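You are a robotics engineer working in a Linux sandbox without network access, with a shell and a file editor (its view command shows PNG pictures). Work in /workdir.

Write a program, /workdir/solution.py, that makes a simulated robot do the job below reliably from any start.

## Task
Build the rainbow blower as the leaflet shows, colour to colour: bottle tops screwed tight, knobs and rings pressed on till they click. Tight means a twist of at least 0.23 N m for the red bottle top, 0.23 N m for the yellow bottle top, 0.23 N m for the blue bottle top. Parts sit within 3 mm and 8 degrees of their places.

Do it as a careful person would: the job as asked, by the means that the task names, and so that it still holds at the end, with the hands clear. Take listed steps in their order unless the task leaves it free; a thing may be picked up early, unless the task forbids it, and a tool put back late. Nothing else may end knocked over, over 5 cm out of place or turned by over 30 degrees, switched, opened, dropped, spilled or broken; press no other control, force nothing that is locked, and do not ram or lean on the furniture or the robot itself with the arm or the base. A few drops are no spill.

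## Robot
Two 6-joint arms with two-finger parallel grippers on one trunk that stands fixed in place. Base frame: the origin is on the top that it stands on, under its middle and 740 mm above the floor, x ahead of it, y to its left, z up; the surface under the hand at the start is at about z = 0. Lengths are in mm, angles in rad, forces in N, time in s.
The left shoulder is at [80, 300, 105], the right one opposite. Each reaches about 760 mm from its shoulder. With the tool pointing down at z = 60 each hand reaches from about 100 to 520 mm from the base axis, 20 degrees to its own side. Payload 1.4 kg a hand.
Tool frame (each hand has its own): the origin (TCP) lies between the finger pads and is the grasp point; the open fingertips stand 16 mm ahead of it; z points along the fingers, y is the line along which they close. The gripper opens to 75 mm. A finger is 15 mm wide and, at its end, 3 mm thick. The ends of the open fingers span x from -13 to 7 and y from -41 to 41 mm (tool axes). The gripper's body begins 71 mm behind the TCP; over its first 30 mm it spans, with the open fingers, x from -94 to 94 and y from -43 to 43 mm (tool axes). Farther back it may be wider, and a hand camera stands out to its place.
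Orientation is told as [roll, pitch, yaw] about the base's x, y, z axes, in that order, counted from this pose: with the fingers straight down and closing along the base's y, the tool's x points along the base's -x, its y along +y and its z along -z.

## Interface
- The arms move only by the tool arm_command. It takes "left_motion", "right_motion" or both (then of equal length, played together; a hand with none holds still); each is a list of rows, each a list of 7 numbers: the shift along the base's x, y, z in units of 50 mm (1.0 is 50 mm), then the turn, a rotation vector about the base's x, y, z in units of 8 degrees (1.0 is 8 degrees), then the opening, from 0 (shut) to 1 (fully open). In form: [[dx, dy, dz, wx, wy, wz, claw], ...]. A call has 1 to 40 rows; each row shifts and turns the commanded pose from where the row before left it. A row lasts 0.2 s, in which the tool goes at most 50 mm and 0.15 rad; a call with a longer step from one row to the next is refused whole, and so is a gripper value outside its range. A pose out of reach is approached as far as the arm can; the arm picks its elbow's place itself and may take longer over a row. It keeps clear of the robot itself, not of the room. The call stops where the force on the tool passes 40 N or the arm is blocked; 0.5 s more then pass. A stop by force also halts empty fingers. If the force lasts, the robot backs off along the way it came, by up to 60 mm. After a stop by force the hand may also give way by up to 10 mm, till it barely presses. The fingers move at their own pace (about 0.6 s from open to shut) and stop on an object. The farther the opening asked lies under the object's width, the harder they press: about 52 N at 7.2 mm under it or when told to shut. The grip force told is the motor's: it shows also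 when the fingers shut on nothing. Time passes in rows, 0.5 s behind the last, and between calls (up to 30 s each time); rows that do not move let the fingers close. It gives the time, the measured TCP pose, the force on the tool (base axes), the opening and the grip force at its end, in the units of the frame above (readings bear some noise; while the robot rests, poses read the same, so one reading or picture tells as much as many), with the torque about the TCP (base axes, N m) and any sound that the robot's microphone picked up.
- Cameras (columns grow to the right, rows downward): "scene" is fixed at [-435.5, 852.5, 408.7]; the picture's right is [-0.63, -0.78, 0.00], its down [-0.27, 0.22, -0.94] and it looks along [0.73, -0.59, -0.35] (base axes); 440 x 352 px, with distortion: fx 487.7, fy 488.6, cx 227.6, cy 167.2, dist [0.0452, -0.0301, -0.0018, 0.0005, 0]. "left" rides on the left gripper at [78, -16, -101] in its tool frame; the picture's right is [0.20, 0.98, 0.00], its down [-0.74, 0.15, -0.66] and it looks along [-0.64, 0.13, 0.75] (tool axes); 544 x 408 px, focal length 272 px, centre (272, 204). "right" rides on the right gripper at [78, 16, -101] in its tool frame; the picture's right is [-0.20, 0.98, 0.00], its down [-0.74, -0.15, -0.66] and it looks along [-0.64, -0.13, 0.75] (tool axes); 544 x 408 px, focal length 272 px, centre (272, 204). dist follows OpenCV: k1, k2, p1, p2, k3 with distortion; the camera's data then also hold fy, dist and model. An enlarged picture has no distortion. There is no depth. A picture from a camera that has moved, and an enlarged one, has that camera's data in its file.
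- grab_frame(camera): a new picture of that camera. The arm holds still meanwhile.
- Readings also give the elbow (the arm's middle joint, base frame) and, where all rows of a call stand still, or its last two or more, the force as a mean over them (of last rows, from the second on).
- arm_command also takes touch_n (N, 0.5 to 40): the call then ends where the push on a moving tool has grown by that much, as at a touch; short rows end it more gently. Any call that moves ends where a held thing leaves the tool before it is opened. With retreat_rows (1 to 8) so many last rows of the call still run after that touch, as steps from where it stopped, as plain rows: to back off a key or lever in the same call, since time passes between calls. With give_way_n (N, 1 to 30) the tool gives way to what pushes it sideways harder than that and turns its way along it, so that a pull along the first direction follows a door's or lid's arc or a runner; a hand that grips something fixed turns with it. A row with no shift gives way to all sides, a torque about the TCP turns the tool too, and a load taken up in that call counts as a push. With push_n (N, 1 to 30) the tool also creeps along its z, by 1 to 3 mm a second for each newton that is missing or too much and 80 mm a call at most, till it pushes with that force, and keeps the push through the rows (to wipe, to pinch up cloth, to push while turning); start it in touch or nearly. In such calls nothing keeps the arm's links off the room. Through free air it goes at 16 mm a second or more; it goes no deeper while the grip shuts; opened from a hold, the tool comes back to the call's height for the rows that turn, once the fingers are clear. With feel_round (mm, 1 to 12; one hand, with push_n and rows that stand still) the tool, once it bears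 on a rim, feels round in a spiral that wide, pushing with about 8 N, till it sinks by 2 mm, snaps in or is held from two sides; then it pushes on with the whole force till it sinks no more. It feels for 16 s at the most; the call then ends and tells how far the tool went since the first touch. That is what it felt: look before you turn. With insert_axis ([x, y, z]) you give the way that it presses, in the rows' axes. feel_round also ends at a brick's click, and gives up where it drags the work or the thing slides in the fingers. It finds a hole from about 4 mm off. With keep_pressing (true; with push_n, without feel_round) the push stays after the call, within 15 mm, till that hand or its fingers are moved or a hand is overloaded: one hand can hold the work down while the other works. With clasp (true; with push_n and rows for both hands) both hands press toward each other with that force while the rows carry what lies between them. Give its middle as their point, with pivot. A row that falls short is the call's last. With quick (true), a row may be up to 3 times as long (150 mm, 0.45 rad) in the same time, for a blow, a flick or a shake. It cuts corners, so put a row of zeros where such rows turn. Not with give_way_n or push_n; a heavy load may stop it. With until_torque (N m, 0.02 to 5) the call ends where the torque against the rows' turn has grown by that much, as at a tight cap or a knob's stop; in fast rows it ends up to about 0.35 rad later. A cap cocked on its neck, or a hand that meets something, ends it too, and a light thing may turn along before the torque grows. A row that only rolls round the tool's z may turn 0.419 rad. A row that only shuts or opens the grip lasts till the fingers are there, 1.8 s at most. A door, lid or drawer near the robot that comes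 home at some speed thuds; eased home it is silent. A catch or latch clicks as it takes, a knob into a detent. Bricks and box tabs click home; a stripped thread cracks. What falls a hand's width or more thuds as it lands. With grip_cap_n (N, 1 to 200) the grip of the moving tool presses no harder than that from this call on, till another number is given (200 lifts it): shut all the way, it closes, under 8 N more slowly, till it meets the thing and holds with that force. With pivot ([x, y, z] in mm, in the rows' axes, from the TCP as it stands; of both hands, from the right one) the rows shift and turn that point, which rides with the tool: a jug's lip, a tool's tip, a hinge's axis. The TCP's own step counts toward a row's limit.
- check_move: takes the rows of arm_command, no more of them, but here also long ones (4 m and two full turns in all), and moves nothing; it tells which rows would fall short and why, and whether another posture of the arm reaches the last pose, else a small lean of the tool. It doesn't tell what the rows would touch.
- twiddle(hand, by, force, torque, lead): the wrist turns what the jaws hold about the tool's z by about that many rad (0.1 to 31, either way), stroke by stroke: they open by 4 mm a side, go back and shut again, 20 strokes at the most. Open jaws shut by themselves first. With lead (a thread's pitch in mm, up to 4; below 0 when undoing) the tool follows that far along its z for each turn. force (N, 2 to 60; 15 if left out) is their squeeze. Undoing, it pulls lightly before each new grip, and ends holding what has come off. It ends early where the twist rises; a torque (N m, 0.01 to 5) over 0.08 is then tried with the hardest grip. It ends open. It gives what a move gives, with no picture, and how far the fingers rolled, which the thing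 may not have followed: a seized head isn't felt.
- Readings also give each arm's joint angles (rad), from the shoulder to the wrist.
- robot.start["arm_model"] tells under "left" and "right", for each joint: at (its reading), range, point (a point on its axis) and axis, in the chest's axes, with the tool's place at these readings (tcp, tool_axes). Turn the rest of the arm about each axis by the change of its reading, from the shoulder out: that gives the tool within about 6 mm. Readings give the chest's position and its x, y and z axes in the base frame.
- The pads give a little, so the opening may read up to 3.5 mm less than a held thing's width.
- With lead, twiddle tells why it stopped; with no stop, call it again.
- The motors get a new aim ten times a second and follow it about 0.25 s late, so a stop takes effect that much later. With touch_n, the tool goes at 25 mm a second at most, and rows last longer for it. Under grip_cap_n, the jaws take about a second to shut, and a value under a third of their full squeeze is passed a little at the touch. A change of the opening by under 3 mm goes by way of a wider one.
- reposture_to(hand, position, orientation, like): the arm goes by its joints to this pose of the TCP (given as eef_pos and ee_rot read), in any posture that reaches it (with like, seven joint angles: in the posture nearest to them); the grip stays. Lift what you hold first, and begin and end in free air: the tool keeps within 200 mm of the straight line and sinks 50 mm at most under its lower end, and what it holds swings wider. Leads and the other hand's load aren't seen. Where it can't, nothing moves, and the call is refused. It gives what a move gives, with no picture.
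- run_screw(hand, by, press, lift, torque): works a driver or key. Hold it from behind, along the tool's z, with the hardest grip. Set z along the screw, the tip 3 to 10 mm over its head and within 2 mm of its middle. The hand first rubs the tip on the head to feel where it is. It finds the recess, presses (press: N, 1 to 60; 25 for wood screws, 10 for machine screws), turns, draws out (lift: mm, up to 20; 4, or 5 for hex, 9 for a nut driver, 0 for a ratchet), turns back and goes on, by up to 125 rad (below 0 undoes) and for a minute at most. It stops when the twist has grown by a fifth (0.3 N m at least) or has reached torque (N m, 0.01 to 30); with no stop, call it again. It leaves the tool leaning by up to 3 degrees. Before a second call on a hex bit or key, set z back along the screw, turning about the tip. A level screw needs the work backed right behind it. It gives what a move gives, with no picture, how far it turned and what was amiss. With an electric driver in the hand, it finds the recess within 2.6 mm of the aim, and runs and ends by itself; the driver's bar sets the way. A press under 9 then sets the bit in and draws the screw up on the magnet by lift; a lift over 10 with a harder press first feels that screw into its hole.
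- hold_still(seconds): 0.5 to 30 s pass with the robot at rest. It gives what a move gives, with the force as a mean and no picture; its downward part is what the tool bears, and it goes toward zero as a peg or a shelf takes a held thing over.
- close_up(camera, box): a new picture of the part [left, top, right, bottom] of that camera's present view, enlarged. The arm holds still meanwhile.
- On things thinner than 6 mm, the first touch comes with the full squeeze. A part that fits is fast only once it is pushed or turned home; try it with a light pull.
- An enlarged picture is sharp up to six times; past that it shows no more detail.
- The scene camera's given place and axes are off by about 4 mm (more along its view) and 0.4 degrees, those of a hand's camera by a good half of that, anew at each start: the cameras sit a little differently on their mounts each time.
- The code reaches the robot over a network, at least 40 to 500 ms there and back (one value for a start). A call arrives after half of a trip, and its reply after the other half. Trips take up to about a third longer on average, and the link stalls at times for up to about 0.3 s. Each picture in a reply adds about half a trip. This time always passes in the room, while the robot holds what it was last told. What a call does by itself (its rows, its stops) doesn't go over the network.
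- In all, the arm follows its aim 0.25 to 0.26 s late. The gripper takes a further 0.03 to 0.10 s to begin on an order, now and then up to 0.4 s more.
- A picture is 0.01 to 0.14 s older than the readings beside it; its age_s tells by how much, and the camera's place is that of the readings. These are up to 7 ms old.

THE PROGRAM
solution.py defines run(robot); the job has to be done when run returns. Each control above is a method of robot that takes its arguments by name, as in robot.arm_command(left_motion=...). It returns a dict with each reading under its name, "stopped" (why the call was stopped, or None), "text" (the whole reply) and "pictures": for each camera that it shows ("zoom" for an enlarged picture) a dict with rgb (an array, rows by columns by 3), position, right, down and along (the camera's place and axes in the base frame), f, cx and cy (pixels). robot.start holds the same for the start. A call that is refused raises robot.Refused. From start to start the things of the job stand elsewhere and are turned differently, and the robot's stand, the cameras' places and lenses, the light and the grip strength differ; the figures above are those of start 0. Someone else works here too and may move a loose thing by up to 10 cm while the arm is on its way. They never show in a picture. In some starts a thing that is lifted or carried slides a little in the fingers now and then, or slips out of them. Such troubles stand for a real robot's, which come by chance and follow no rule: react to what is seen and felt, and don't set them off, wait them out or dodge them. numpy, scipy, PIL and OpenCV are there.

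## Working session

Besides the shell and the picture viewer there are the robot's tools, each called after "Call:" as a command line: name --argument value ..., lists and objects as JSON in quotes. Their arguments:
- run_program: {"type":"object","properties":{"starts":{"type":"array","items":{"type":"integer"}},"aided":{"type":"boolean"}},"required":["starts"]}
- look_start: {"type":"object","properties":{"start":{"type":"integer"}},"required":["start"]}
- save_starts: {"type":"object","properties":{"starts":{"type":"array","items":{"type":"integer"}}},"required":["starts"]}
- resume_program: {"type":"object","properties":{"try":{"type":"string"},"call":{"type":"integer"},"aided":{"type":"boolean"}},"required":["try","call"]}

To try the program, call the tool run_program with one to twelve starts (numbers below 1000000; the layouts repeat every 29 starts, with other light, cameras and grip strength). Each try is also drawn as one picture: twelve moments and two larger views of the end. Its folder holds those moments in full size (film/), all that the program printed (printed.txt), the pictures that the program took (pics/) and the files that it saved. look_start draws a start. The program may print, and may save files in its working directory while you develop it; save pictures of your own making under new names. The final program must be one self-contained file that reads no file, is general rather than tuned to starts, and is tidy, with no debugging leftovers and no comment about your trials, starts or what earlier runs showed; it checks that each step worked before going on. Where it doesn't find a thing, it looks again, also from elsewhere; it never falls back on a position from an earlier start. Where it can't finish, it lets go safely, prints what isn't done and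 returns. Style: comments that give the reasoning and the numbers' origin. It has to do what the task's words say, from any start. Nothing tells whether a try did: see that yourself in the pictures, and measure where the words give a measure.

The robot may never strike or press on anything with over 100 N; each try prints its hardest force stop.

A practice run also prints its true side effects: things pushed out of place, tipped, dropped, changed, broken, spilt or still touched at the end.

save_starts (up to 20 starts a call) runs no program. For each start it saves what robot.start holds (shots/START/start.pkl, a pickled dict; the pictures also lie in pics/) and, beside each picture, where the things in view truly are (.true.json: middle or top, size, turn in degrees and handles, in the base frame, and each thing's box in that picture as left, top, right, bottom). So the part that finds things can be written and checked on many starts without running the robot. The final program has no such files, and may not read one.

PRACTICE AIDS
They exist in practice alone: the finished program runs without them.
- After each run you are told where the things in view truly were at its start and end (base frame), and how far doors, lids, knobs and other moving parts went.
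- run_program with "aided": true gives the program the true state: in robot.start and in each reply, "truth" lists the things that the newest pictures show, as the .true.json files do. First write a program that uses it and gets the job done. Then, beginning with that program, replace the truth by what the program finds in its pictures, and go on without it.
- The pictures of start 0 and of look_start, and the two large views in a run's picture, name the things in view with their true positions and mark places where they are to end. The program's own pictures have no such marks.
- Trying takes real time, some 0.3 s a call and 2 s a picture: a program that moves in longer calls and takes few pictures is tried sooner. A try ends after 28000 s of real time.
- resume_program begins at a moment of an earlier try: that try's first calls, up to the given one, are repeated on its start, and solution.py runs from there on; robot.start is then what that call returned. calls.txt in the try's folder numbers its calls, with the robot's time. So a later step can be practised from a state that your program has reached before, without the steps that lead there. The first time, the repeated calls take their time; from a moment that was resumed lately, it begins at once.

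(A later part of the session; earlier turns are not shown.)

```bash
cd /workdir && ls && wc -l src/*.py && cat src/00_head.py src/10_kin.py src/20_arm.py
```

```text
exp
pics
runs
shots
solution.py
src
start0
tools
view
   109 src/00_head.py
    54 src/10_kin.py
   192 src/20_arm.py
   134 src/30_things.py
   437 src/40_vision.py
   387 src/50_world.py
   192 src/60_plan.py
   598 src/70_build.py
  2103 total
"""Builds the rainbow blower: knobs, check valves, bottle tops, terry pads, clamp rings.

The joint readings put a hand several millimetres and degrees beside its true place, while the
parts fit within about one millimetre. So the program
  1. looks over the table with both hand cameras, fits a shape model to every part it sees, and
     works out each arm's reading errors from how these sightings agree (World);
  2. fetches the parts in the leaflet's order along paths checked against that map (Planner);
  3. measures the held part and its seat in one and the same picture, where the arm's errors
     cancel, joins them by feel, and looks again to confirm the result (Builder).

Lengths are in mm and angles in rad. A pose is a 4 x 4 matrix. The "hand frame" is the tool frame
turned over: origin at the TCP, z up the fingers, y along their closing line, x away from the
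camera. A hand that points straight down and looks ahead therefore has the base's axes.
"""
from collections import Counter, namedtuple

import cv2
import numpy as np
from scipy.sparse.csgraph import dijkstra
from scipy.spatial.transform import Rotation

X, Y, Z = 0, 1, 2
DEG = np.pi / 180
TURNS = np.arange(0, 360, 7.5) * DEG       # once round, in the steps that the searches take
CIRCLE = np.c_[np.cos(TURNS), np.sin(TURNS), 0 * TURNS]


class Trouble(Exception):
    """A step didn't work; the text says what was seen or felt."""


# ---------------------------------------------------------------------------------------------
# Poses
# ---------------------------------------------------------------------------------------------

def norm(v):
    return np.linalg.norm(v, axis=-1)


def unit(v):
    v = np.asarray(v, float)
    return v / np.maximum(norm(v), 1e-12)[..., None]


def shift(x=0., y=0., z=0.):
    """The pose (or stack of poses) that only shifts."""
    x, y, z = np.broadcast_arrays(x, y, z)
    pose = np.tile(np.eye(4), x.shape + (1, 1))
    pose[..., X, 3], pose[..., Y, 3], pose[..., Z, 3] = x, y, z
    return pose


def about(axis, angle):
    """The pose (or stack of poses) that only turns about X, Y or Z."""
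    angle = np.asarray(angle, float)
    i, j = (axis + 1) % 3, (axis + 2) % 3
    pose = np.tile(np.eye(4), angle.shape + (1, 1))
    pose[..., i, i] = pose[..., j, j] = np.cos(angle)
    pose[..., j, i] = np.sin(angle)
    pose[..., i, j] = -np.sin(angle)
    return pose


def make_pose(axes, place):
    pose = np.eye(4)
    pose[:3, :3], pose[:3, 3] = Rotation.from_matrix(axes).as_matrix(), place
    return pose


def inverse(pose):
    return np.linalg.inv(pose)


def apply(pose, points):
    return points @ np.swapaxes(pose[..., :3, :3], -1, -2) + (
        pose[:3, 3] if pose.ndim == 2 else pose[..., None, :3, 3])


def gap(start, end):
    """Shift and rotation vector, in the outer axes, that take one pose to another."""
    turn = Rotation.from_matrix(end[..., :3, :3] @ np.swapaxes(start[..., :3, :3], -1, -2))
    return np.concatenate([end[..., :3, 3] - start[..., :3, 3], turn.as_rotvec()], -1)


def nudge(pose, step):
    """The opposite of gap: the pose after such a shift and turn."""
    turned = Rotation.from_rotvec(step[3:]).as_matrix() @ pose[:3, :3]
    return make_pose(turned, pose[:3, 3] + step[:3])


def with_axis(pose, axis):
    """The pose after the least turn that lays its z along the axis."""
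    normal = np.cross(pose[:3, Z], axis)
    angle = np.arctan2(norm(normal), pose[:3, Z] @ axis)
    return nudge(pose, np.r_[0, 0, 0, unit(normal) * angle])


def tilt(pose):
    return np.arccos(np.clip(pose[Z, Z], -1, 1))


def heading(pose):
    return np.arctan2(pose[..., Y, X], pose[..., X, X])


def wrap(angle):
    return (angle + np.pi) % (2 * np.pi) - np.pi


# ---------------------------------------------------------------------------------------------
# The arm's geometry (link lengths and joint ranges as in robot.start["arm_model"])
# ---------------------------------------------------------------------------------------------

FOOT = {'left': np.array([60., 300., 0.]), 'right': np.array([60., -300., 0.])}
SHOULDER_OUT, SHOULDER_UP, UPPER_ARM, FOREARM, WRIST_DROP = 20., 105., 264., 252.2, 74.
FOREARM_KINK = 0.2402                     # between the elbow's reading and the forearm's line
WRIST = np.array([44., 0., 166.3])        # where the last two axes meet, in the hand frame
JOINT_LOW = np.array([-2.5, -1.536, 0.035, -1.536, -1.536, -2.059])
JOINT_HIGH = np.array([2.5, 2.059, 3.054, 1.536, 1.536, 2.059])
TOOL_TO_HAND = np.diag([-1., 1., -1., 1.])
FULL_OPENING = 75.


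def links(side, q):
    """Poses of upper arm, forearm, both wrist links and hand for joint angles q[..., 6]."""
    upper = (shift(*FOOT[side]) @ about(Z, q[..., 0]) @ shift(SHOULDER_OUT, 0, SHOULDER_UP)
             @ about(Y, q[..., 1]))
    fore = upper @ shift(z=UPPER_ARM) @ about(Y, q[..., 2] - FOREARM_KINK)
    pitch = fore @ shift(z=FOREARM) @ about(Y, q[..., 3] + FOREARM_KINK - np.pi)
    yaw = pitch @ shift(z=-WRIST_DROP) @ about(X, q[..., 4])
    return upper, fore, pitch, yaw, yaw @ about(Z, q[..., 5]) @ shift(*-WRIST)


def hand_pose(side, q):
    return links(side, q)[-1]


def joints_for(side, pose):
    """Joint angles (elbow up) for hand poses; not a number where the wrist is out of reach."""
    wrist = pose[..., :3, :3] @ WRIST + pose[..., :3, 3] - FOOT[side]
    swing = np.arctan2(wrist[..., Y], wrist[..., X])
    rest = about(Z, -swing) @ pose
    pitch = np.arctan2(rest[..., X, Z], rest[..., Z, Z])
    yaw = -np.arcsin(np.clip(rest[..., Y, Z], -1, 1))
    roll = np.arctan2(rest[..., Y, X], rest[..., Y, Y])
    out = norm(wrist[..., :2]) + WRIST_DROP * np.sin(pitch) - SHOULDER_OUT
    up = wrist[..., Z] + WRIST_DROP * np.cos(pitch) - SHOULDER_UP
    cosine = (out ** 2 + up ** 2 - UPPER_ARM ** 2 - FOREARM ** 2) / (2 * UPPER_ARM * FOREARM)
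    bend = np.arccos(np.where(abs(cosine) < 1, cosine, np.nan))
    shoulder = np.arctan2(out, up) - np.arctan2(FOREARM * np.sin(bend),
                                                UPPER_ARM + FOREARM * np.cos(bend))
    elbow = bend + FOREARM_KINK
    return np.stack([swing, shoulder, elbow, pitch + np.pi - shoulder - elbow, yaw, roll], -1)


def joint_room(q):
    """How far the tightest joint is from its limit; negative for a pose out of reach.

    A nearly straight elbow counts as a limit too, as small shifts need large turns there."""
    room = np.minimum(q - JOINT_LOW, JOINT_HIGH - q).min(-1)
    return np.nan_to_num(np.minimum(room, q[..., 2] - FOREARM_KINK - 0.3), nan=-1.)


# ---------------------------------------------------------------------------------------------
# Moving an arm
# ---------------------------------------------------------------------------------------------

# What is unknown about an arm, and its likely size: six joint offsets (most in the wrist), the sag
# of shoulder and elbow, the shift and tilt of the arm's frame, the shift and turn of the camera.
ERROR_SIZE = np.r_[np.array([0.5, 0.8, 0.8, 4, 2, 2, 0.5, 0.3]) * DEG, 1.5, 1.5, 2.5, 0.3 * DEG, 1 * DEG,
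                   0.6, 0.6, 0.6, [0.25 * DEG] * 3]
HOME = np.array([0., 0.45, 1.3, 1.39, 0., 0.])    # joints near which the TCP's place reads true
# Friction keeps a joint about this far behind its command, on the side that it came from.
FRICTION_LAG = np.array([2.5, 6., 5., 3., 3., 3.]) / 1000
ROW_SHIFT, ROW_TURN, MOST_ROWS = 50., 8 * DEG, 40       # units and limit of arm_command


def camera_pose(picture):
    return make_pose(np.array([picture[k] for k in ('right', 'down', 'along')]).T,
                     picture['position'])


class Arm:
    """One arm. Poses are true ones; joint angles are as the motors read them."""

    def __init__(self, robot, side):
        self.robot, self.side = robot, side
        model = robot.start['arm_model'][side]
        hand = make_pose(np.array(model['tool_axes']).T, model['tcp']) @ TOOL_TO_HAND
        camera = camera_pose(robot.start['pictures'][side])
        self.mount = self.told_mount = inverse(shift(z=SHOULDER_UP) @ hand) @ camera
        self.set_error(np.zeros(len(ERROR_SIZE)))
        self.held = None                   # the Thing in the fingers ...
        self.grasp = None                  # ... and its pose in the hand frame
        self.claw = 1.                     # the opening asked for, as arm_command takes it
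        self.heard = ''                    # the sounds during its moves
        self.take_readings(robot.start)
        self.forget_command()

    def take_readings(self, reply):
        self.reply = reply
        axes = Rotation.from_euler('xyz', reply[self.side + '_ee_rot']).as_matrix()
        self.read = joints_for(self.side, make_pose(axes, reply[self.side + '_eef_pos']))
        self.opening = reply[self.side + '_opening']
        self.force, self.torque = (np.array(reply[f'{self.side}_{name}']) for name in ('force', 'torque'))

    def forget_command(self):
        """After a stop, or a call that steers by itself, the robot goes on from where it is."""
        self.command = self.read.copy()
        self.ways = np.zeros(6)            # the sense in which each joint was last driven

    @staticmethod
    def true_joints(read, error):
        fore = np.sin(read[..., 1] + read[..., 2] - FOREARM_KINK)
        sag = np.stack([error[..., 6] * (np.sin(read[..., 1]) + fore - 1.4),
                        error[..., 7] * (fore - 1)], -1)
        return read + error[..., :6] + sag @ np.eye(6)[1:3]

    def true_frame(self, error):
        """The pose that takes the arm's own frame to the base frame."""
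        read = hand_pose(self.side, HOME)[:3, 3] + error[..., 8:11]
        true = hand_pose(self.side, self.true_joints(HOME, error))[..., :3, 3]
        return shift(*read.T) @ about(X, error[..., 11]) @ about(Y, error[..., 12]) @ shift(*-true.T)

    def true_mount(self, error):
        return (shift(*error[..., 13:16].T) @ about(X, error[..., 16]) @ about(Y, error[..., 17])
                @ about(Z, error[..., 18]) @ self.mount)

    def set_error(self, error):
        self.error, self.frame = error, self.true_frame(error)

    def links_at(self, read):
        return [self.frame @ link for link in links(self.side, self.true_joints(read, self.error))]

    def pose_at(self, read):
        return self.links_at(read)[-1]

    def joints_at(self, pose):
        """What the joints read when the hand truly has that pose."""
        true = joints_for(self.side, inverse(self.frame) @ pose)
        near = true - self.error[:6]
        return near + true - self.true_joints(near, self.error)

    @property
    def pose(self):
        return self.pose_at(self.read)

    def held_over(self, seat):
        """The place of the held part's foot in a seat's frame."""
        return (inverse(seat) @ self.pose @ self.grasp)[:3, 3]

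    def camera(self, read, error):
        return (self.true_frame(error) @ hand_pose(self.side, self.true_joints(read, error))
                @ self.true_mount(error))

    def play(self, commands, rest=0, **options):
        """Sends joint commands as rows, split where too long for one, then rest rows that stand still."""
        ends = [self.command, *commands]
        commands = [self.command] + [row for a, b in zip(ends, ends[1:]) for row in self.rows_between(a, b)]
        commands = np.array(commands + commands[-1:] * max(rest, 2 - len(commands)))
        for first in range(0, len(commands) - 1, MOST_ROWS):
            part = commands[first:first + MOST_ROWS + 1]
            poses = hand_pose(self.side, part)
            steps = gap(poses[:-1], poses[1:]) / np.repeat([ROW_SHIFT, ROW_TURN], 3)
            rows = [step + [self.claw] for step in steps.tolist()]
            try:
                self.take_readings(self.robot.arm_command(**{self.side + '_motion': rows}, **options))
            except self.robot.Refused as refusal:
                raise Trouble(f'a move was refused: {refusal}') from refusal
            self.heard += str(self.reply.get('heard') or '')
            stop = self.reply['stopped'] or ''
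            if stop or 'feel_round' in options:
                self.forget_command()
                if 'torque grew' in stop or ('feel_round' in options and 'left the tool' not in stop):
                    break
                raise Trouble(f'the {self.side} arm {stop}')
            self.command = part[-1].copy()
            for command in part:
                driven = abs(self.command - command) > FRICTION_LAG
                self.ways[driven] = np.sign(self.command - command)[driven]
        return self.reply

    def rows_between(self, start, end):
        """Joint commands along a straight line in joint space, a safe tenth under a row's limits."""
        fine = hand_pose(self.side, np.linspace(start, end, 9))
        steps = gap(fine[:-1], fine[1:])
        count = 8 * max(norm(steps[:, :3]).max() / 45, norm(steps[:, 3:]).max() / 0.135)
        return list(np.linspace(start, end, int(count) + 2)[1:])

    def travel(self, corners):
        """A free move through corners in joint space; it ends a few millimetres off."""
        self.play(np.repeat(corners, 2, axis=0))       # a row's pause keeps each corner from being cut
        if abs(self.command - self.read).max() > 0.06:  # far beyond friction: a row has fallen short
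            self.forget_command()

    def follow(self, path, rest=1, **options):
        """Takes the joints through those readings; one that turns back gets its lag on top."""
        if not np.isfinite(path).all():
            raise Trouble(f'the {self.side} arm would have to go beyond its reach')
        commands, ways, mark = [], self.ways.copy(), self.read.copy()
        for joints in path:
            driven = abs(joints - mark) > FRICTION_LAG / 2
            ways[driven], mark[driven] = np.sign(joints - mark)[driven], joints[driven]
            commands.append(self.command + joints - self.read + (ways - self.ways) * FRICTION_LAG)
        return self.play(np.clip(commands, JOINT_LOW, JOINT_HIGH), rest, **options)

    def glide(self, pose, speed=60., rest=1, **options):
        """A straight move of the hand."""
        start, step = self.pose, gap(self.pose, pose)
        count = int(max(norm(step[:3]) / (0.2 * speed), norm(step[3:]) / 0.1)) + 1
        path = self.joints_at(np.array([nudge(start, step * k / count) for k in range(1, count + 1)]))
        return self.follow(path, rest, **options)

    def trim(self, point, aim, within):
        """Brings a point of the hand straight above or below the aim.

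        Only the wrist is used: the large joints stick and slip by about 2 mm of the hand's way,
        the wrist's by a third of that, and the half degree of tilt doesn't matter."""
        trials = np.vstack([np.zeros(6), np.eye(6)[3:5] / 100])
        for _ in range(3):
            here, *there = apply(self.pose_at(self.read + trials), point[None])[:, 0, :2]
            note('trim', aim[:2] - here)
            if norm(aim[:2] - here) < within:
                break
            self.follow([self.read + np.linalg.solve((there - here).T, aim[:2] - here) @ trials[1:]])

    def settle(self, pose, point, within, height_within=1.5):
        """Comes down to a pose, where the joints lag alike each time, and trims it for a point."""
        aim, high = apply(pose, point), 0.
        for last in (False, False, False, True):
            self.glide(shift(z=high) @ pose)
            miss = aim - apply(self.pose, point)
            note('settle', miss)
            if last or (abs(miss[Z]) < height_within and norm(miss[:2]) < 4):
                break
            high = max(0., high + 0.6 * miss[Z])        # it tends to overshoot alike the next time
            if miss[Z] > 0:
                self.glide(shift(z=7 + high) @ pose)
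        self.trim(point, aim, within)
        miss = aim - apply(self.pose, point)
        if norm(miss[:2]) > 3 + within or abs(miss[Z]) > 7:
            raise Trouble(f'the {self.side} hand is held up short of its aim')

    def press(self, depth):
        """Lowers the command alone; against something firm each mm adds about 0.9 N."""
        aim = self.joints_at(shift(z=-depth) @ self.pose_at(self.command))
        if not np.isfinite(aim).all():
            raise Trouble(f'the {self.side} arm would have to go beyond its reach')
        self.play(np.linspace(self.command, aim, int(abs(depth) / 5) + 2)[1:], rest=3)

    def set_fingers(self, width, **options):
        self.claw = float(np.clip(width / FULL_OPENING, 0, 1))
        return self.play([], rest=2, **options)
```

```bash
cd /workdir && cat src/30_things.py
```

```text
# ---------------------------------------------------------------------------------------------
# The kit (sizes measured in enlarged pictures of the parts)
# ---------------------------------------------------------------------------------------------

RED, YELLOW, BLUE, WHITE = range(4)
COLOUR_NAMES = ('red', 'yellow', 'blue', 'white')
OWN, DULL, UNSURE, NOTHING = -1, -2, -3, -4     # the thing's colour; none of these; either; air

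# A shape is a stack of tubes: inner radius, outer radius, foot, top, colour. Its origin is the
# middle of its foot as it stands in the leaflet. Of a bottle top only the band is drawn, the rest
# is clear; the band's inside is washed out by the plastic, and a valve's upright side mirrors the
# mat, so their colours are unsure.
SHAPES = {
    'knob': [(0, 11.35, 0.5, 15.8, OWN), (0, 11.9, 15.8, 18.2, OWN), (0, 11.2, 18.2, 19.2, OWN)],
    'valve': [(0, 13.3, 0, 2.1, UNSURE), (7.5, 13.3, 2.1, 2.3, OWN), (0, 7, 2.3, 25.7, UNSURE),
              (0, 7, 25.7, 25.9, OWN), (0, 5.6, 25.9, 27.7, OWN)],
    'bottle': [(26.3, 26.4, 54.3, 70.9, OWN), (26.1, 26.3, 54.3, 70.9, UNSURE)],
    'pad': [(0, 23, 0, 7.4, DULL), (0, 26.1, 7.4, 10.2, OWN), (0, 25.5, 10.2, 12, OWN)],
    'ring': [(26.8, 29.4, 0.5, 2, OWN), (26.8, 30.05, 2, 19.1, OWN), (22.7, 30, 19.1, 20.1, OWN)],
    'socket': [(14.05, 18.25, 0, 12.7, OWN), (14.7, 18.3, 12.7, 13.5, OWN)],
    'spindle': [(13.3, 17.05, 0, 0.2, OWN), (0, 4, 0, 12, UNSURE)],
}
COLLAR = CIRCLE * 13 + [0, 0, 13]          # the thin coloured ring on a bottle top's neck
END_FOR_END = shift(z=sum(SHAPES['bottle'][0][2:4])) @ about(Y, np.pi)      # its band stays in place
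# The whole body as a stack of drums (radius, foot, top): what it rests on, what to keep clear of.
BODIES = {'knob': [(12, 0, 20)], 'valve': [(13.5, 0, 2.3), (7, 2.3, 28)],
          'bottle': [(14.5, 0, 24), (21, 24, 42), (26.5, 42, 84)],
          'pad': [(23, 0, 7.4), (26, 7.4, 13)], 'ring': [(30.25, 0, 21)]}
BULK = {kind: np.max(drums, axis=0)[::2] for kind, drums in BODIES.items()}     # radius and height
KINDS = tuple(BODIES)                      # in the leaflet's order
COLOURS = (RED, YELLOW, BLUE)
# The air box's origin is on the table under the yellow socket; x runs from red to blue.
BOX_TOP, SOCKET_PITCH, SPINDLE_ROW = 32., 95., -59.
BOX_MIDDLE, BOX_HALF = (0., -22., 16.), (135., 60., 16.)


def on_box(fitting, colour):
    """Where that colour's 'socket' or 'spindle' stands on the box."""
    return shift((colour - YELLOW) * SOCKET_PITCH, SPINDLE_ROW * (fitting == 'spindle'), BOX_TOP)


def tubes_of(kind, colour, place=(0, 0, 0)):
    x, y, z = place
    return [(x, y, inner, outer, foot + z, top + z, colour if shade == OWN else shade)
            for inner, outer, foot, top, shade in SHAPES[kind]]


class Thing:
    def __init__(self, kind, colour, pose):
        self.kind, self.colour, self.pose = kind, colour, pose
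        self.seat = None                   # once on the box: its pose there
        self.fast = False                  # pressed or screwed home
        if kind == 'box':
            tubes = [(x, BOX_MIDDLE[Y], 0, BOX_HALF[Y], 0, BOX_TOP - 0.3, DULL) for x in (-75, 0, 75)]
            for fitting in ('socket', 'spindle'):
                for hue in COLOURS:
                    tubes += tubes_of(fitting, hue, on_box(fitting, hue)[:3, 3])
        else:
            tubes = tubes_of(kind, colour)
        self.tubes = np.array(tubes, float)
        self.radius = (norm(self.tubes[:, :2]) + self.tubes[:, 3]).max()
        painted = self.tubes[self.tubes[:, 6] >= 0]
        self.paint_height = painted[painted[:, 3].argmax(), 4:6].mean()

    def __str__(self):
        words = {'knob': 'knob', 'valve': 'check valve', 'bottle': 'bottle top',
                 'pad': 'terry pad', 'ring': 'clamp ring', 'box': 'air box'}
        shade = '' if self.colour in (None, WHITE) else COLOUR_NAMES[self.colour] + ' '
        return shade + words.get(self.kind, self.kind)

    def at(self, pose):
        return Thing(self.kind, self.colour, pose)

    def grown(self, margin):
        """Its painted tubes alone, thickened by that much all round."""
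        thing = self.at(self.pose)
        thing.tubes = self.tubes[self.tubes[:, 6] != DULL] + margin * np.array([0, 0, -1, 1, -1, 1, 0])
        thing.tubes[:, 2] = np.maximum(thing.tubes[:, 2], 0)
        return thing

    @property
    def place(self):
        return self.pose[:3, 3]

    @property
    def paint_middle(self):
        return self.place + self.pose[:3, Z] * self.paint_height

    @property
    def middle(self):
        return self.place + self.pose[:3, Z] * BULK[self.kind][1] / 2

    @property
    def lowest(self):
        angle = tilt(self.pose)
        return self.place[Z] + min(z * np.cos(angle) - radius * np.sin(angle)
                                   for radius, *ends in BODIES[self.kind] for z in ends)

    def lying(self, angle, towards, place):
        """Its pose when tipped by that angle towards a heading, resting on a place under its middle."""
        tipped = self.at(about(Z, towards) @ about(Y, angle))
        return shift(*place - np.r_[tipped.middle[:2], tipped.lowest]) @ tipped.pose

    def meet(self, eye, rays):
        """For each ray from the eye: how far it runs to the thing (or inf), and the colour there."""
        eye, rays = (eye - self.place) @ self.pose[:3, :3], rays @ self.pose[:3, :3]
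        x, y, inner, outer, foot, top, _ = self.tubes.T[:, :, None]
        rise = np.where(abs(rays[:, Z]) < 1e-9, 1e-9, rays[:, Z])
        enter, leave = np.sort([(foot - eye[Z]) / rise, (top - eye[Z]) / rise], axis=0)
        dx, dy, flat = eye[X] - x, eye[Y] - y, rays[:, X] ** 2 + rays[:, Y] ** 2 + 1e-12
        closest = -(dx * rays[:, X] + dy * rays[:, Y]) / flat
        miss = dx ** 2 + dy ** 2 - closest ** 2 * flat
        wall, bore = (np.sqrt(np.maximum(r ** 2 - miss, 0) / flat) for r in (outer, inner))
        run = np.maximum(enter, closest - wall)
        run = np.where(abs(run - closest) < bore, closest + bore, run)
        run = np.where((wall > 0) & (run <= np.minimum(leave, closest + wall)) & (run > 0), run, np.inf)
        return run.min(0), self.tubes[run.argmin(0), 6].astype(int)


def is_upright(part):
    return tilt(part.pose) < 10 * DEG


def cast(things, eye, rays):
    """For each ray: depth, colour and index of the first thing that it meets."""
    depth, colour = np.full(len(rays), np.inf), np.full(len(rays), NOTHING)
    owner = np.full(len(rays), -1)
    for index, thing in enumerate(things):
        run, shade = thing.meet(eye, rays)
        first = run < depth
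        depth[first], colour[first], owner[first] = run[first], shade[first], index
    return depth, colour, owner
```

```bash
cd /workdir && cat src/40_vision.py
```

```text
# ---------------------------------------------------------------------------------------------
# Seeing
# ---------------------------------------------------------------------------------------------

MAT_TINT = np.array([-0.22, 0.])      # log(red / green), log(blue / green) of the mat in white light
# A finger in the hand frame, slice by slice: z, its far edge in x, its thickness. The near edge is
# at x = -7.
FINGER = [(-16., 5., 2.5), (12., 31., 7.), (54., 92., 23.5), (72., 94., 23.5)]


def tints(rgb):
    logs = np.log(rgb + 6)            # the 6 keeps the grain of dark pixels from passing for colour
    return logs[..., 0] - logs[..., 1], logs[..., 2] - logs[..., 1]


def is_mat(a, b, _brightness=None):
    return (a < -0.13) & (a > -0.35) & (abs(b) < 0.12)


def mat_balance(rgb):
    """Gains that undo the light's and the camera's cast, and the mat's brightness in red."""
    a, b = tints(rgb[::4, ::4].astype(np.float32))
    mat = (a < -0.09) & (abs(b) < 0.25)
    if mat.mean() < 0.03:
        return np.ones(3, np.float32), float(np.median(rgb[..., 0]))
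    cast_a, cast_b = np.clip(np.array([np.median(a[mat]), np.median(b[mat])]) - MAT_TINT, -0.15, 0.15)
    gains = np.exp(-np.float32([cast_a, 0, cast_b]))
    return gains, float(np.median(rgb[::4, ::4, 0][mat]) * gains[0])


class View:
    """A picture of a hand camera, and where that camera truly was."""

    def __init__(self, arm, picture, whole=None):
        self.arm = arm
        self.read = joints_for(arm.side, camera_pose(picture) @ inverse(arm.told_mount))
        # An enlarged picture may show no mat, and takes its balance from the whole one.
        self.gains, self.mat = (whole.gains, whole.mat) if whole else mat_balance(picture['rgb'])
        self.rgb = picture['rgb'].astype(np.float32) * self.gains
        self.size = np.array(self.rgb.shape[1::-1])
        self.focal, self.centre = picture['f'], np.array([picture['cx'], picture['cy']]) - 0.5
        self.sightings = []
        self.opening = arm.opening
        self.locate()

    def locate(self):
        """Places the view by what is now known of the arm's errors."""
        self.pose = self.arm.camera(self.read, self.arm.error)
        self.axes, self.eye = self.pose[:3, :3], self.pose[:3, 3]
        self.hand_pose = self.arm.pose_at(self.read)
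        self.hand, self.blobs = self.hand_mask(self.opening), {}

    def project(self, points):
        local = (points - self.eye) @ self.axes
        return local[..., :2] / np.maximum(local[..., 2:], 1) * self.focal + self.centre

    def depth(self, points):
        return (points - self.eye) @ self.axes[:, Z]

    def rays(self, pixels):
        flat = (pixels - self.centre) / self.focal
        return np.concatenate([flat, np.ones(flat.shape[:-1] + (1,))], -1) @ self.axes.T

    def on_level(self, pixels, height):
        rays = self.rays(pixels)
        return self.eye + rays * ((height - self.eye[Z]) / np.minimum(rays[..., 2:], -0.02))

    def hand_mask(self, opening):
        """The pixels that the gripper may hide, with 1.2 mm to spare."""
        rail = max(40, opening / 2 + 23)
        solids = [np.array([(x, y, z) for x in (-6, 94) for y in (-rail, rail) for z in (68, 86)])]
        for way in (-1, 1):
            slices = [[(x, way * (opening / 2 + y), z) for x in (-7, far) for y in (0, thick)]
                      for z, far, thick in FINGER]
            solids += [np.array(low + high) for low, high in zip(slices[:-1], slices[1:])]
        mask = np.zeros(self.rgb.shape[:2], np.uint8)
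        for solid in solids:
            grown = (solid[:, None] + 1.2 * np.vstack([np.eye(3), -np.eye(3)])).reshape(-1, 3)
            outline = np.clip(self.project(apply(self.hand_pose, grown)), -2e4, 2e4)
            cv2.fillConvexPoly(mask, cv2.convexHull(np.int32(np.round(outline))), 1)
        return mask > 0

    def shows(self, pixels, border=0):
        """Whether pixels are inside the picture and not behind the gripper."""
        inside = ((pixels >= border) & (pixels <= self.size - 1 - border)).all(-1)
        column, row = np.moveaxis(np.int32(np.clip(np.round(pixels), 0, self.size - 1)), -1, 0)
        return inside & ~self.hand[row, column]

    def clearness(self, points):
        """From 0 to 1: how well it would show a part at each of these points."""
        shown = self.shows(self.project(points), 20) & (self.depth(points) > 50)
        return shown * np.exp(-(norm(points - self.eye) / 450) ** 4)

    def blur(self, point):
        """By how much the view may misplace a part there, for the errors left after calibration."""
        return 5 + (norm(point - self.eye) / 75) ** 2

    def sample(self, pixels):
        pixels = pixels.astype(np.float32)
        return cv2.remap(self.rgb, pixels[..., 0], pixels[..., 1], cv2.INTER_LINEAR,
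                         borderMode=cv2.BORDER_REPLICATE)

    def strength(self, rgb, colour):
        """Above 0 where pixels have that colour. The limits lie between the tints of the paints
        (red 1.2, -0.1; yellow 0.2, -1.4; blue -0.55, 0.6), the wood (0.4, -0.6) and the mat."""
        a, b = tints(rgb)
        if colour == RED:
            return a + np.minimum(b, 0) - 0.35
        if colour == YELLOW:
            return -b - 1.6 * np.maximum(a, 0) - 0.3
        if colour == BLUE:
            return b - 0.25
        neutral = 3 * np.minimum(np.minimum(a + 0.11, 0.2 - a), 0.25 - abs(b))
        return np.minimum(neutral, np.log((rgb[..., 0] + 1) / (1.05 * self.mat)))

    def on_mat(self, place, radius):
        """Whether there is mat around a place; there is none round the leaflet's drawings."""
        pixels = self.project(place * [1, 1, 0] + np.vstack([CIRCLE * (radius + 8), CIRCLE * (radius + 25)]))
        return is_mat(*tints(self.sample(pixels[None])[0, self.shows(pixels)])).sum() > 9

    def patches(self, colour):
        """The picture's connected patches of a colour, numbered from 1."""
        if colour not in self.blobs:
            mask = np.uint8((self.strength(self.rgb, colour) > 0) & ~self.hand)
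            # Closing bridges glints on a bottle top and the holes in a valve's flange.
            mask = cv2.morphologyEx(mask, cv2.MORPH_CLOSE, np.ones((3, 3), np.uint8))
            self.blobs[colour] = cv2.connectedComponents(mask)[1].astype(np.int16)
        return self.blobs[colour]

    def near(self, thing, things):
        """Those of the things that may hide this one or adjoin it in the picture."""
        def cone(item):
            to = item.place + item.pose[:3, Z] * item.tubes[:, 5].max() / 2 - self.eye
            return unit(to), np.hypot(item.radius, item.tubes[:, 5].max() / 2) / norm(to)
        way, width = cone(thing)
        return [other for other in things if other is not thing
                and norm(cone(other)[0] - way) < 1.2 * (cone(other)[1] + width)]


class Match:
    """Compares the pixels that a thing should colour in a view with those that have its colour."""

    def __init__(self, view, thing, others=()):
        self.score = self.shown = 0.
        self.numbers = self.due = self.seen = []
        corners = [(x * r, y * r, z) for r, *ends in thing.tubes[:, 3:6]
                   for x in (-1, 1) for y in (-1, 1) for z in ends]
        corners = apply(thing.pose, np.array(corners))
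        if view.depth(corners).min() < 20:
            return
        spots = view.project(corners)
        low, high = spots.min(0), spots.max(0)
        low, high, step = low - 0.15 * (high - low), high + 0.15 * (high - low), (high - low).max() / 44
        step = max(1, int(step))
        pixels = np.mgrid[int(low[0]):int(high[0]) + 1:step,
                          int(low[1]):int(high[1]) + 1:step].reshape(2, -1).T
        _, colour, owner = cast([thing, *others], view.eye, view.rays(pixels))
        due = (colour == thing.colour) & (owner == 0)
        whole = (thing.meet(view.eye, view.rays(pixels))[1] == thing.colour) if others else due
        judged = view.shows(pixels) & (colour != UNSURE) & ((colour != thing.colour) | due)
        pixels, due = pixels[judged], due[judged]
        if due.sum() < 8:
            return
        numbers = view.patches(thing.colour)[pixels[:, 1], pixels[:, 0]]
        self.numbers = np.unique(numbers[due & (numbers > 0)])
        seen = np.isin(numbers, self.numbers)
        self.score = (seen & due).sum() / (seen | due).sum()
        self.shown = due.sum() / max(1, whole.sum())
        self.due, self.seen = pixels[due], pixels[seen]


def slide_onto(view, thing, others=(), patch=None):
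    """Shifts a guess on its level till its paint is centred on a patch, or on what it overlaps."""
    match = Match(view, thing, others)
    for _ in range(3):
        patch = match.seen if patch is None else patch
        if not len(patch) or not len(match.due):
            break
        middle = thing.paint_middle
        aim = view.project(middle) + patch.mean(0) - match.due.mean(0)
        thing.pose = shift(*(view.on_level(aim, middle[Z]) - middle)) @ thing.pose
        match, patch = Match(view, thing, others), None
    return match


def outline(view, thing, others):
    """Points on the thing (in its frame) where its paint ends against something else, with the
    outward direction in the picture and the paint's colour."""
    if thing.colour == WHITE:              # its sides stand out too, by brightness if not by tint
        thing = thing.at(thing.pose)
        thing.tubes[:, 6] = WHITE
    eye = (view.eye - thing.place) @ thing.pose[:3, :3]
    points, ways, colours = [], [], []
    for x, y, inner, outer, foot, top, colour in thing.tubes[thing.tubes[:, 6] >= 0]:
        before = len(points)
        per_mm = view.focal / norm(eye - [x, y, foot]) / 3            # one point in three pixels
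        for radius in {inner, outer} - {0}:
            turn = np.linspace(0, 2 * np.pi, int(np.clip(2 * np.pi * radius * per_mm, 24, 100)), False)
            for z in (foot, top) if top - foot > 0.3 else (top,):
                points += list(np.c_[x + radius * np.cos(turn), y + radius * np.sin(turn), z + 0 * turn])
                ways += list(np.c_[-np.sin(turn), np.cos(turn), 0 * turn])
        away = np.hypot(eye[X] - x, eye[Y] - y)
        if away > outer and top - foot > 3:                           # the two sides of the wall
            for way in (-1, 1):
                turn = np.arctan2(eye[Y] - y, eye[X] - x) + way * np.arccos(outer / away)
                for z in np.linspace(foot, top, int(np.clip((top - foot) * per_mm / 2, 2, 16)) + 2)[1:-1]:
                    points.append((x + outer * np.cos(turn), y + outer * np.sin(turn), z))
                    ways.append((0, 0, 1))
        colours += [int(colour)] * (len(points) - before)
    points, ways, colours = np.array(points), np.array(ways), np.array(colours)
    placed = apply(thing.pose, points)
    pixels, depth = view.project(placed), view.depth(placed)
    normals = unit(view.project(apply(thing.pose, points + 0.05 * ways)) - pixels)[:, ::-1] * [1, -1]

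    def beside(distance):
        return cast([thing, *others], view.eye, view.rays(pixels + distance * normals))

    (_, left, left_owner), (_, right, right_owner) = beside(0.6), beside(-0.6)
    flipped = (left == colours) & (left_owner == 0)
    keep = flipped != ((right == colours) & (right_owner == 0))
    normals[flipped] *= -1
    (out_depth, outside, _), (_, inside, owner) = beside(2.5), beside(-1.5)
    keep &= (inside == colours) & (owner == 0) & (outside != colours) & (outside != UNSURE)
    keep &= (out_depth > depth - 3) & (depth > 20) & view.shows(pixels, 4)
    return points[keep], normals[keep], colours[keep]


def find_edges(view, pixels, normals, colours, reach):
    """How far along each normal the paint really ends, within reach pixels, and whether it does."""
    steps = np.arange(-reach - 1.5, reach + 1.6, 0.5)
    profile = view.sample(pixels[:, None] + steps[:, None] * normals[:, None])
    paint = np.zeros(profile.shape[:2], np.float32)
    for colour in set(colours):
        paint[colours == colour] = np.clip(view.strength(profile[colours == colour], colour), -0.3, 0.3)
    # White is bright in every channel. The running maximum from outside fills the flange's holes.
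    white = np.clip(np.log((profile[colours == WHITE].min(-1) + 6) / (view.mat + 6)), -0.6, 0.7)
    paint[colours == WHITE] = np.maximum.accumulate(white[:, ::-1], axis=1)[:, ::-1]
    drop, steps = paint[:, :-6] - paint[:, 6:], steps[3:-3]
    best = (drop * (1 - 0.5 * abs(steps) / reach)).argmax(1)
    found, offsets = drop[np.arange(len(best)), best] > 0.15, steps[best]
    # The edge lies where a blurred pixel is half paint and half background.
    steps = np.arange(-2.5, 2.51, 0.25)
    for _ in range(3):
        profile = view.sample(pixels[:, None] + (offsets[:, None] + steps)[..., None] * normals[:, None])
        dull = np.where(colours == WHITE, 0.5, 0.85)[:, None, None]     # hue counts more than shade
        profile = profile - dull * profile.mean(-1, keepdims=True)
        outside = profile[:, -3:].mean(1, keepdims=True)
        contrast = profile[:, :3].mean(1, keepdims=True) - outside
        share = ((profile - outside) * contrast).sum(-1) / ((contrast ** 2).sum(-1) + 1e-6)
        offsets = offsets + np.clip((np.clip(share, 0, 1)[:, 2:-2].mean(1) - 0.5) * 4.25, -1.2, 1.2)
    return offsets, found


class Fit:
    """Moves a thing till its outline lies on the edges in the views.

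    doubt: how far the first guess may be off, in shift and turn along the base's axes.
    reaches: how far to look for the edges in each round, in pixels of a whole picture.
    A seventh unknown is the width by which blur and glare seem to swell the paint."""

    def __init__(self, views, thing, others, doubt, reaches=(5, 3, 2)):
        guess, swell = thing.pose, 0.
        prior = np.diag(1 / np.r_[doubt, 0.3] ** 2)
        self.support, self.count, self.certainty = 0., 0, np.zeros((6, 6))
        for reach in reaches:
            edges, expected = [], 0
            for view in views:
                points, normals, colours = outline(view, thing, view.near(thing, others))
                expected += len(points)
                if len(points):
                    zoom = np.sqrt(view.focal / 272)
                    pixels = view.project(apply(thing.pose, points))
                    offsets, found = find_edges(view, pixels, normals, colours, round(reach * zoom ** 2))
                    edges.append((view, zoom, points[found], normals[found],
                                  (pixels + offsets[:, None] * normals)[found]))
            if sum(len(edge[2]) for edge in edges) < 8:
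                self.support, self.count = 0., 0
                return
            for width in np.maximum(reach / np.array([2, 3.5, 5, 6.5]), 0.45):
                matrix, vector, self.count = np.zeros((7, 7)), np.zeros(7), 0
                for view, zoom, points, normals, targets in edges:
                    placed = apply(thing.pose, points)
                    local = (placed - view.eye) @ view.axes
                    miss = ((targets - view.project(placed)) * normals).sum(1) / zoom - swell
                    slope = np.c_[normals, -(normals * local[:, :2]).sum(1) / local[:, Z]] @ view.axes.T
                    slope *= view.focal / local[:, 2:] / zoom
                    slope = np.c_[slope, np.cross(placed - thing.place, slope), np.ones(len(miss))]
                    weight = 1 / (1 + (miss / width) ** 2) ** 2 / (1.5 * width) ** 2
                    matrix += slope.T @ (slope * weight[:, None])
                    vector += slope.T @ (weight * miss)
                    self.count += int((abs(miss) < 0.8).sum())
                # Nothing shows how a round thing is turned about its own axis; that stays as it is.
                spin = np.r_[0, 0, 0, thing.pose[:3, Z], 0] * (0 if thing.kind == 'box' else 1e3)
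                step = np.linalg.solve(matrix + prior + np.outer(spin, spin), vector + prior @ np.r_[gap(thing.pose, guess), -swell])
                thing.pose, swell = nudge(thing.pose, step[:6]), swell + step[6]
            self.support = self.count / expected
        # What the edges alone say about the pose, as the inverse of a covariance.
        self.certainty = matrix[:6, :6] - np.outer(matrix[6, :6], matrix[6, :6]) / (matrix[6, 6] + prior[6, 6])


def spot_upright(view, slack, known=()):
    """All upright parts and box fittings that the view shows besides known ones, each with its Fit.

    slack: by how much the view's height over the table may be wrong."""
    found = []
    for colour in (*COLOURS, WHITE):
        patches = view.patches(colour)
        areas = np.bincount(patches.ravel())
        explained = {0, *(number for shade, number in known if shade == colour)}
        for number in np.argsort(-areas):
            if number in explained or areas[number] < 24:
                continue
            pixels = np.argwhere(patches == number)[:, ::-1]
            tried = []
            for kind in ['valve'] if colour == WHITE else set(SHAPES) - {'valve'}:
                level = BOX_TOP if kind in ('socket', 'spindle') else 0.
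                thing = Thing(kind, colour, np.eye(4))
                place = view.on_level(pixels.mean(0), level + thing.paint_height)
                if norm(place - view.eye) > 620:
                    continue
                across = np.ptp(view.on_level(pixels, level + thing.paint_height)
                                @ unit(np.cross(place - view.eye, [0, 0, 1]) + 1e-6))
                if 0.6 < across / (2 * thing.radius) < 1.45 and (level or view.on_mat(place, thing.radius)):
                    thing.pose = shift(place[X], place[Y], level)
                    tried.append((slide_onto(view, thing, patch=pixels).score, level, thing))
            fitted = []
            for score, level, thing in sorted(tried, key=lambda entry: -entry[0])[:2]:
                if score > 0.3:
                    fit = Fit([view], thing, [], [30, 30, slack / 2, slack / 600, slack / 600, 1])
                    match = Match(view, thing)
                    if (match.score > 0.58 and match.shown > 0.6 and fit.support > 0.5
                            and abs(thing.place[Z] - level) < slack + 8):
                        fitted.append((match.score + fit.support - abs(thing.place[Z] - level) / slack / 5,
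                                       thing, fit, match))
            if fitted:
                _, thing, fit, match = max(fitted, key=lambda entry: entry[0])
                explained |= set(match.numbers)
                found.append((thing, fit))
    return found


def collar_share(view, bottle):
    """How much of a bottle top's collar shows in its colour, clear of the band."""
    near = 1.3 * np.mgrid[-2:3, -2:3].reshape(2, -1).T * view.focal / view.depth(bottle.place)
    pixels = (view.project(apply(bottle.pose, COLLAR))[:, None] + near).reshape(-1, 2)
    band = bottle.grown(1.5).meet(view.eye, view.rays(pixels))[0]
    painted = view.strength(view.sample(pixels[None])[0], bottle.colour) > 0
    return (painted & view.shows(pixels) & np.isinf(band)).reshape(len(COLLAR), -1).any(1).mean()


def likelihood(view, part, level):
    """What speaks for or against a pose, besides the fit of its outline."""
    worth = 0.05 * is_upright(part) - abs(part.lowest - level) / 60      # few things float or sink
    if part.kind == 'bottle':
        # The band looks the same from both ends. A bottle top that lies freely has its neck down,
        # 79 degrees from upright; any pose past that needs the collar as a witness.
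        collar = min(collar_share(view, part) / 0.25, 1)
        worth += 0.2 * collar - 0.7 * (1 - collar) * (tilt(part.pose) > 84 * DEG)
    return worth


def spot_anyhow(view, part, patch, others, levels):
    """The pose of a part that lies any way round on one of these levels, and how well it suits a
    patch in a close-up: about 2 at best."""
    tried = []
    for level in levels:
        for angle in np.array([0, 30, 60, 90, 105, 140, 180]) * DEG:
            for towards in TURNS[::4] if 0 < angle < np.pi else [0]:
                guess = part.at(part.lying(angle, towards, np.array([0, 0, level])))
                middle = guess.paint_middle
                guess.pose = shift(*view.on_level(patch.mean(0), middle[Z]) - middle) @ guess.pose
                tried.append((slide_onto(view, guess, others, patch).score, level, guess))
    tried.sort(key=lambda entry: -entry[0])
    rated = []
    for _, level, guess in tried[:10] + [entry for entry in tried[10:] if tilt(entry[2].pose) == 0]:
        fit = Fit([view], guess, others, [20, 20, 10, 0.2, 0.2, 0.2], (8, 5, 3, 2, 1))
        worth = fit.support * (fit.count > 25) + Match(view, guess, others).score
        for seen in [guess] + [part.at(guess.pose @ END_FOR_END)] * (part.kind == 'bottle'):
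            # One view tells distance poorly, so a small gap to the level is closed along the ray.
            ray, sunk = seen.middle - view.eye, (level - seen.lowest) * (abs(level - seen.lowest) < 12)
            rated.append((worth + likelihood(view, seen, level), shift(*ray * sunk / ray[Z]) @ seen.pose))
    rated.sort(key=lambda entry: -entry[0])
    note('anyhow', str(part), [(round(float(w), 2), round(tilt(p) / DEG), round(p[Z, 3])) for w, p in rated[:5]], rated[0][1][:3, 2:].T)
    return rated[0]


def best_cover(view, thing, poses):
    """The first of these poses that puts most of the thing's painted rims on their colour."""
    cover = np.zeros(len(poses))
    for x, y, inner, outer, foot, top, colour in thing.tubes[thing.tubes[:, 6] >= 0]:
        rim = CIRCLE[::3] * max(outer - 1.5, (inner + outer) / 2) + [x, y, 0]
        rim[::2, Z], rim[1::2, Z] = foot + 0.1 * (top - foot), top - 0.1 * (top - foot)
        pixels = view.project(apply(poses, rim))
        column, row = np.moveaxis(np.int32(np.clip(pixels, 0, view.size - 1)), -1, 0)
        painted = view.patches(int(colour))[row, column] > 0
        cover += (view.shows(pixels) * np.where(painted, 1, -0.3)).sum(-1)
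    return poses[cover.argmax()]


def guesses_near(view, part, others):
    """Poses to try for a part that may show up to 24 mm beside its mapped place, the best first."""
    nearby = shift(*np.array(sorted(np.mgrid[-24:25:2, -24:25:2].reshape(2, -1).T, key=norm)).T)
    guesses = [part.at(part.pose), part.at(best_cover(view, part, nearby @ part.pose)), part]
    slide_onto(view, guesses[0], others)
    return [guess.pose for guess in sorted(guesses, key=lambda guess: -Match(view, guess, others).score)]


def find_mount(arm, views):
    """Corrects the camera's place on the gripper by where it sees the open fingertips.

    The fingers stay put from view to view, so they are dark where every view is dark."""
    view = views[0]
    across, along = np.meshgrid(np.arange(-22, 22, 0.25), np.arange(22, -26, -0.25))
    matrix, vector = np.zeros((3, 3)), np.zeros(3)
    for way in (-1, 1):
        tip = np.array([-4.7, way * (FULL_OPENING / 2 + 1), -15.7])      # its rounded corner
        end, root = view.project(apply(view.hand_pose, np.array([tip, tip + [0, 2 * way, 20]])))
        up = unit(end - root)
        pixels = end + across[..., None] * [-up[1], up[0]] + along[..., None] * up
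        levels = np.array([v.sample(pixels)[..., 1] / v.mat for v in views])
        level = levels.max(0)
        limit = (np.median(level[:20]) + np.percentile(level[-30:], 10)) / 2
        numbers = cv2.connectedComponents(np.uint8(level < limit))[1]
        finger = numbers == np.bincount(numbers[-1], numbers[-1] > 0).argmax()
        row = np.argmax(finger.sum(1) >= 10)                  # 2.5 pixels: the tip's own width
        if not 4 < row < len(finger) - 20 or finger[row + 16].sum() > 70:
            return
        ray = view.rays(pixels[row, int(np.flatnonzero(finger[row + 8]).mean())])
        ray = unit(ray @ view.hand_pose[:3, :3])
        square = np.eye(3) - np.outer(ray, ray)
        matrix += square
        vector += square @ tip
    place = np.linalg.solve(matrix, vector)
    if norm(place - arm.mount[:3, 3]) < 12:    # five times the mount's usual error
        arm.mount = make_pose(arm.mount[:3, :3], place)
```

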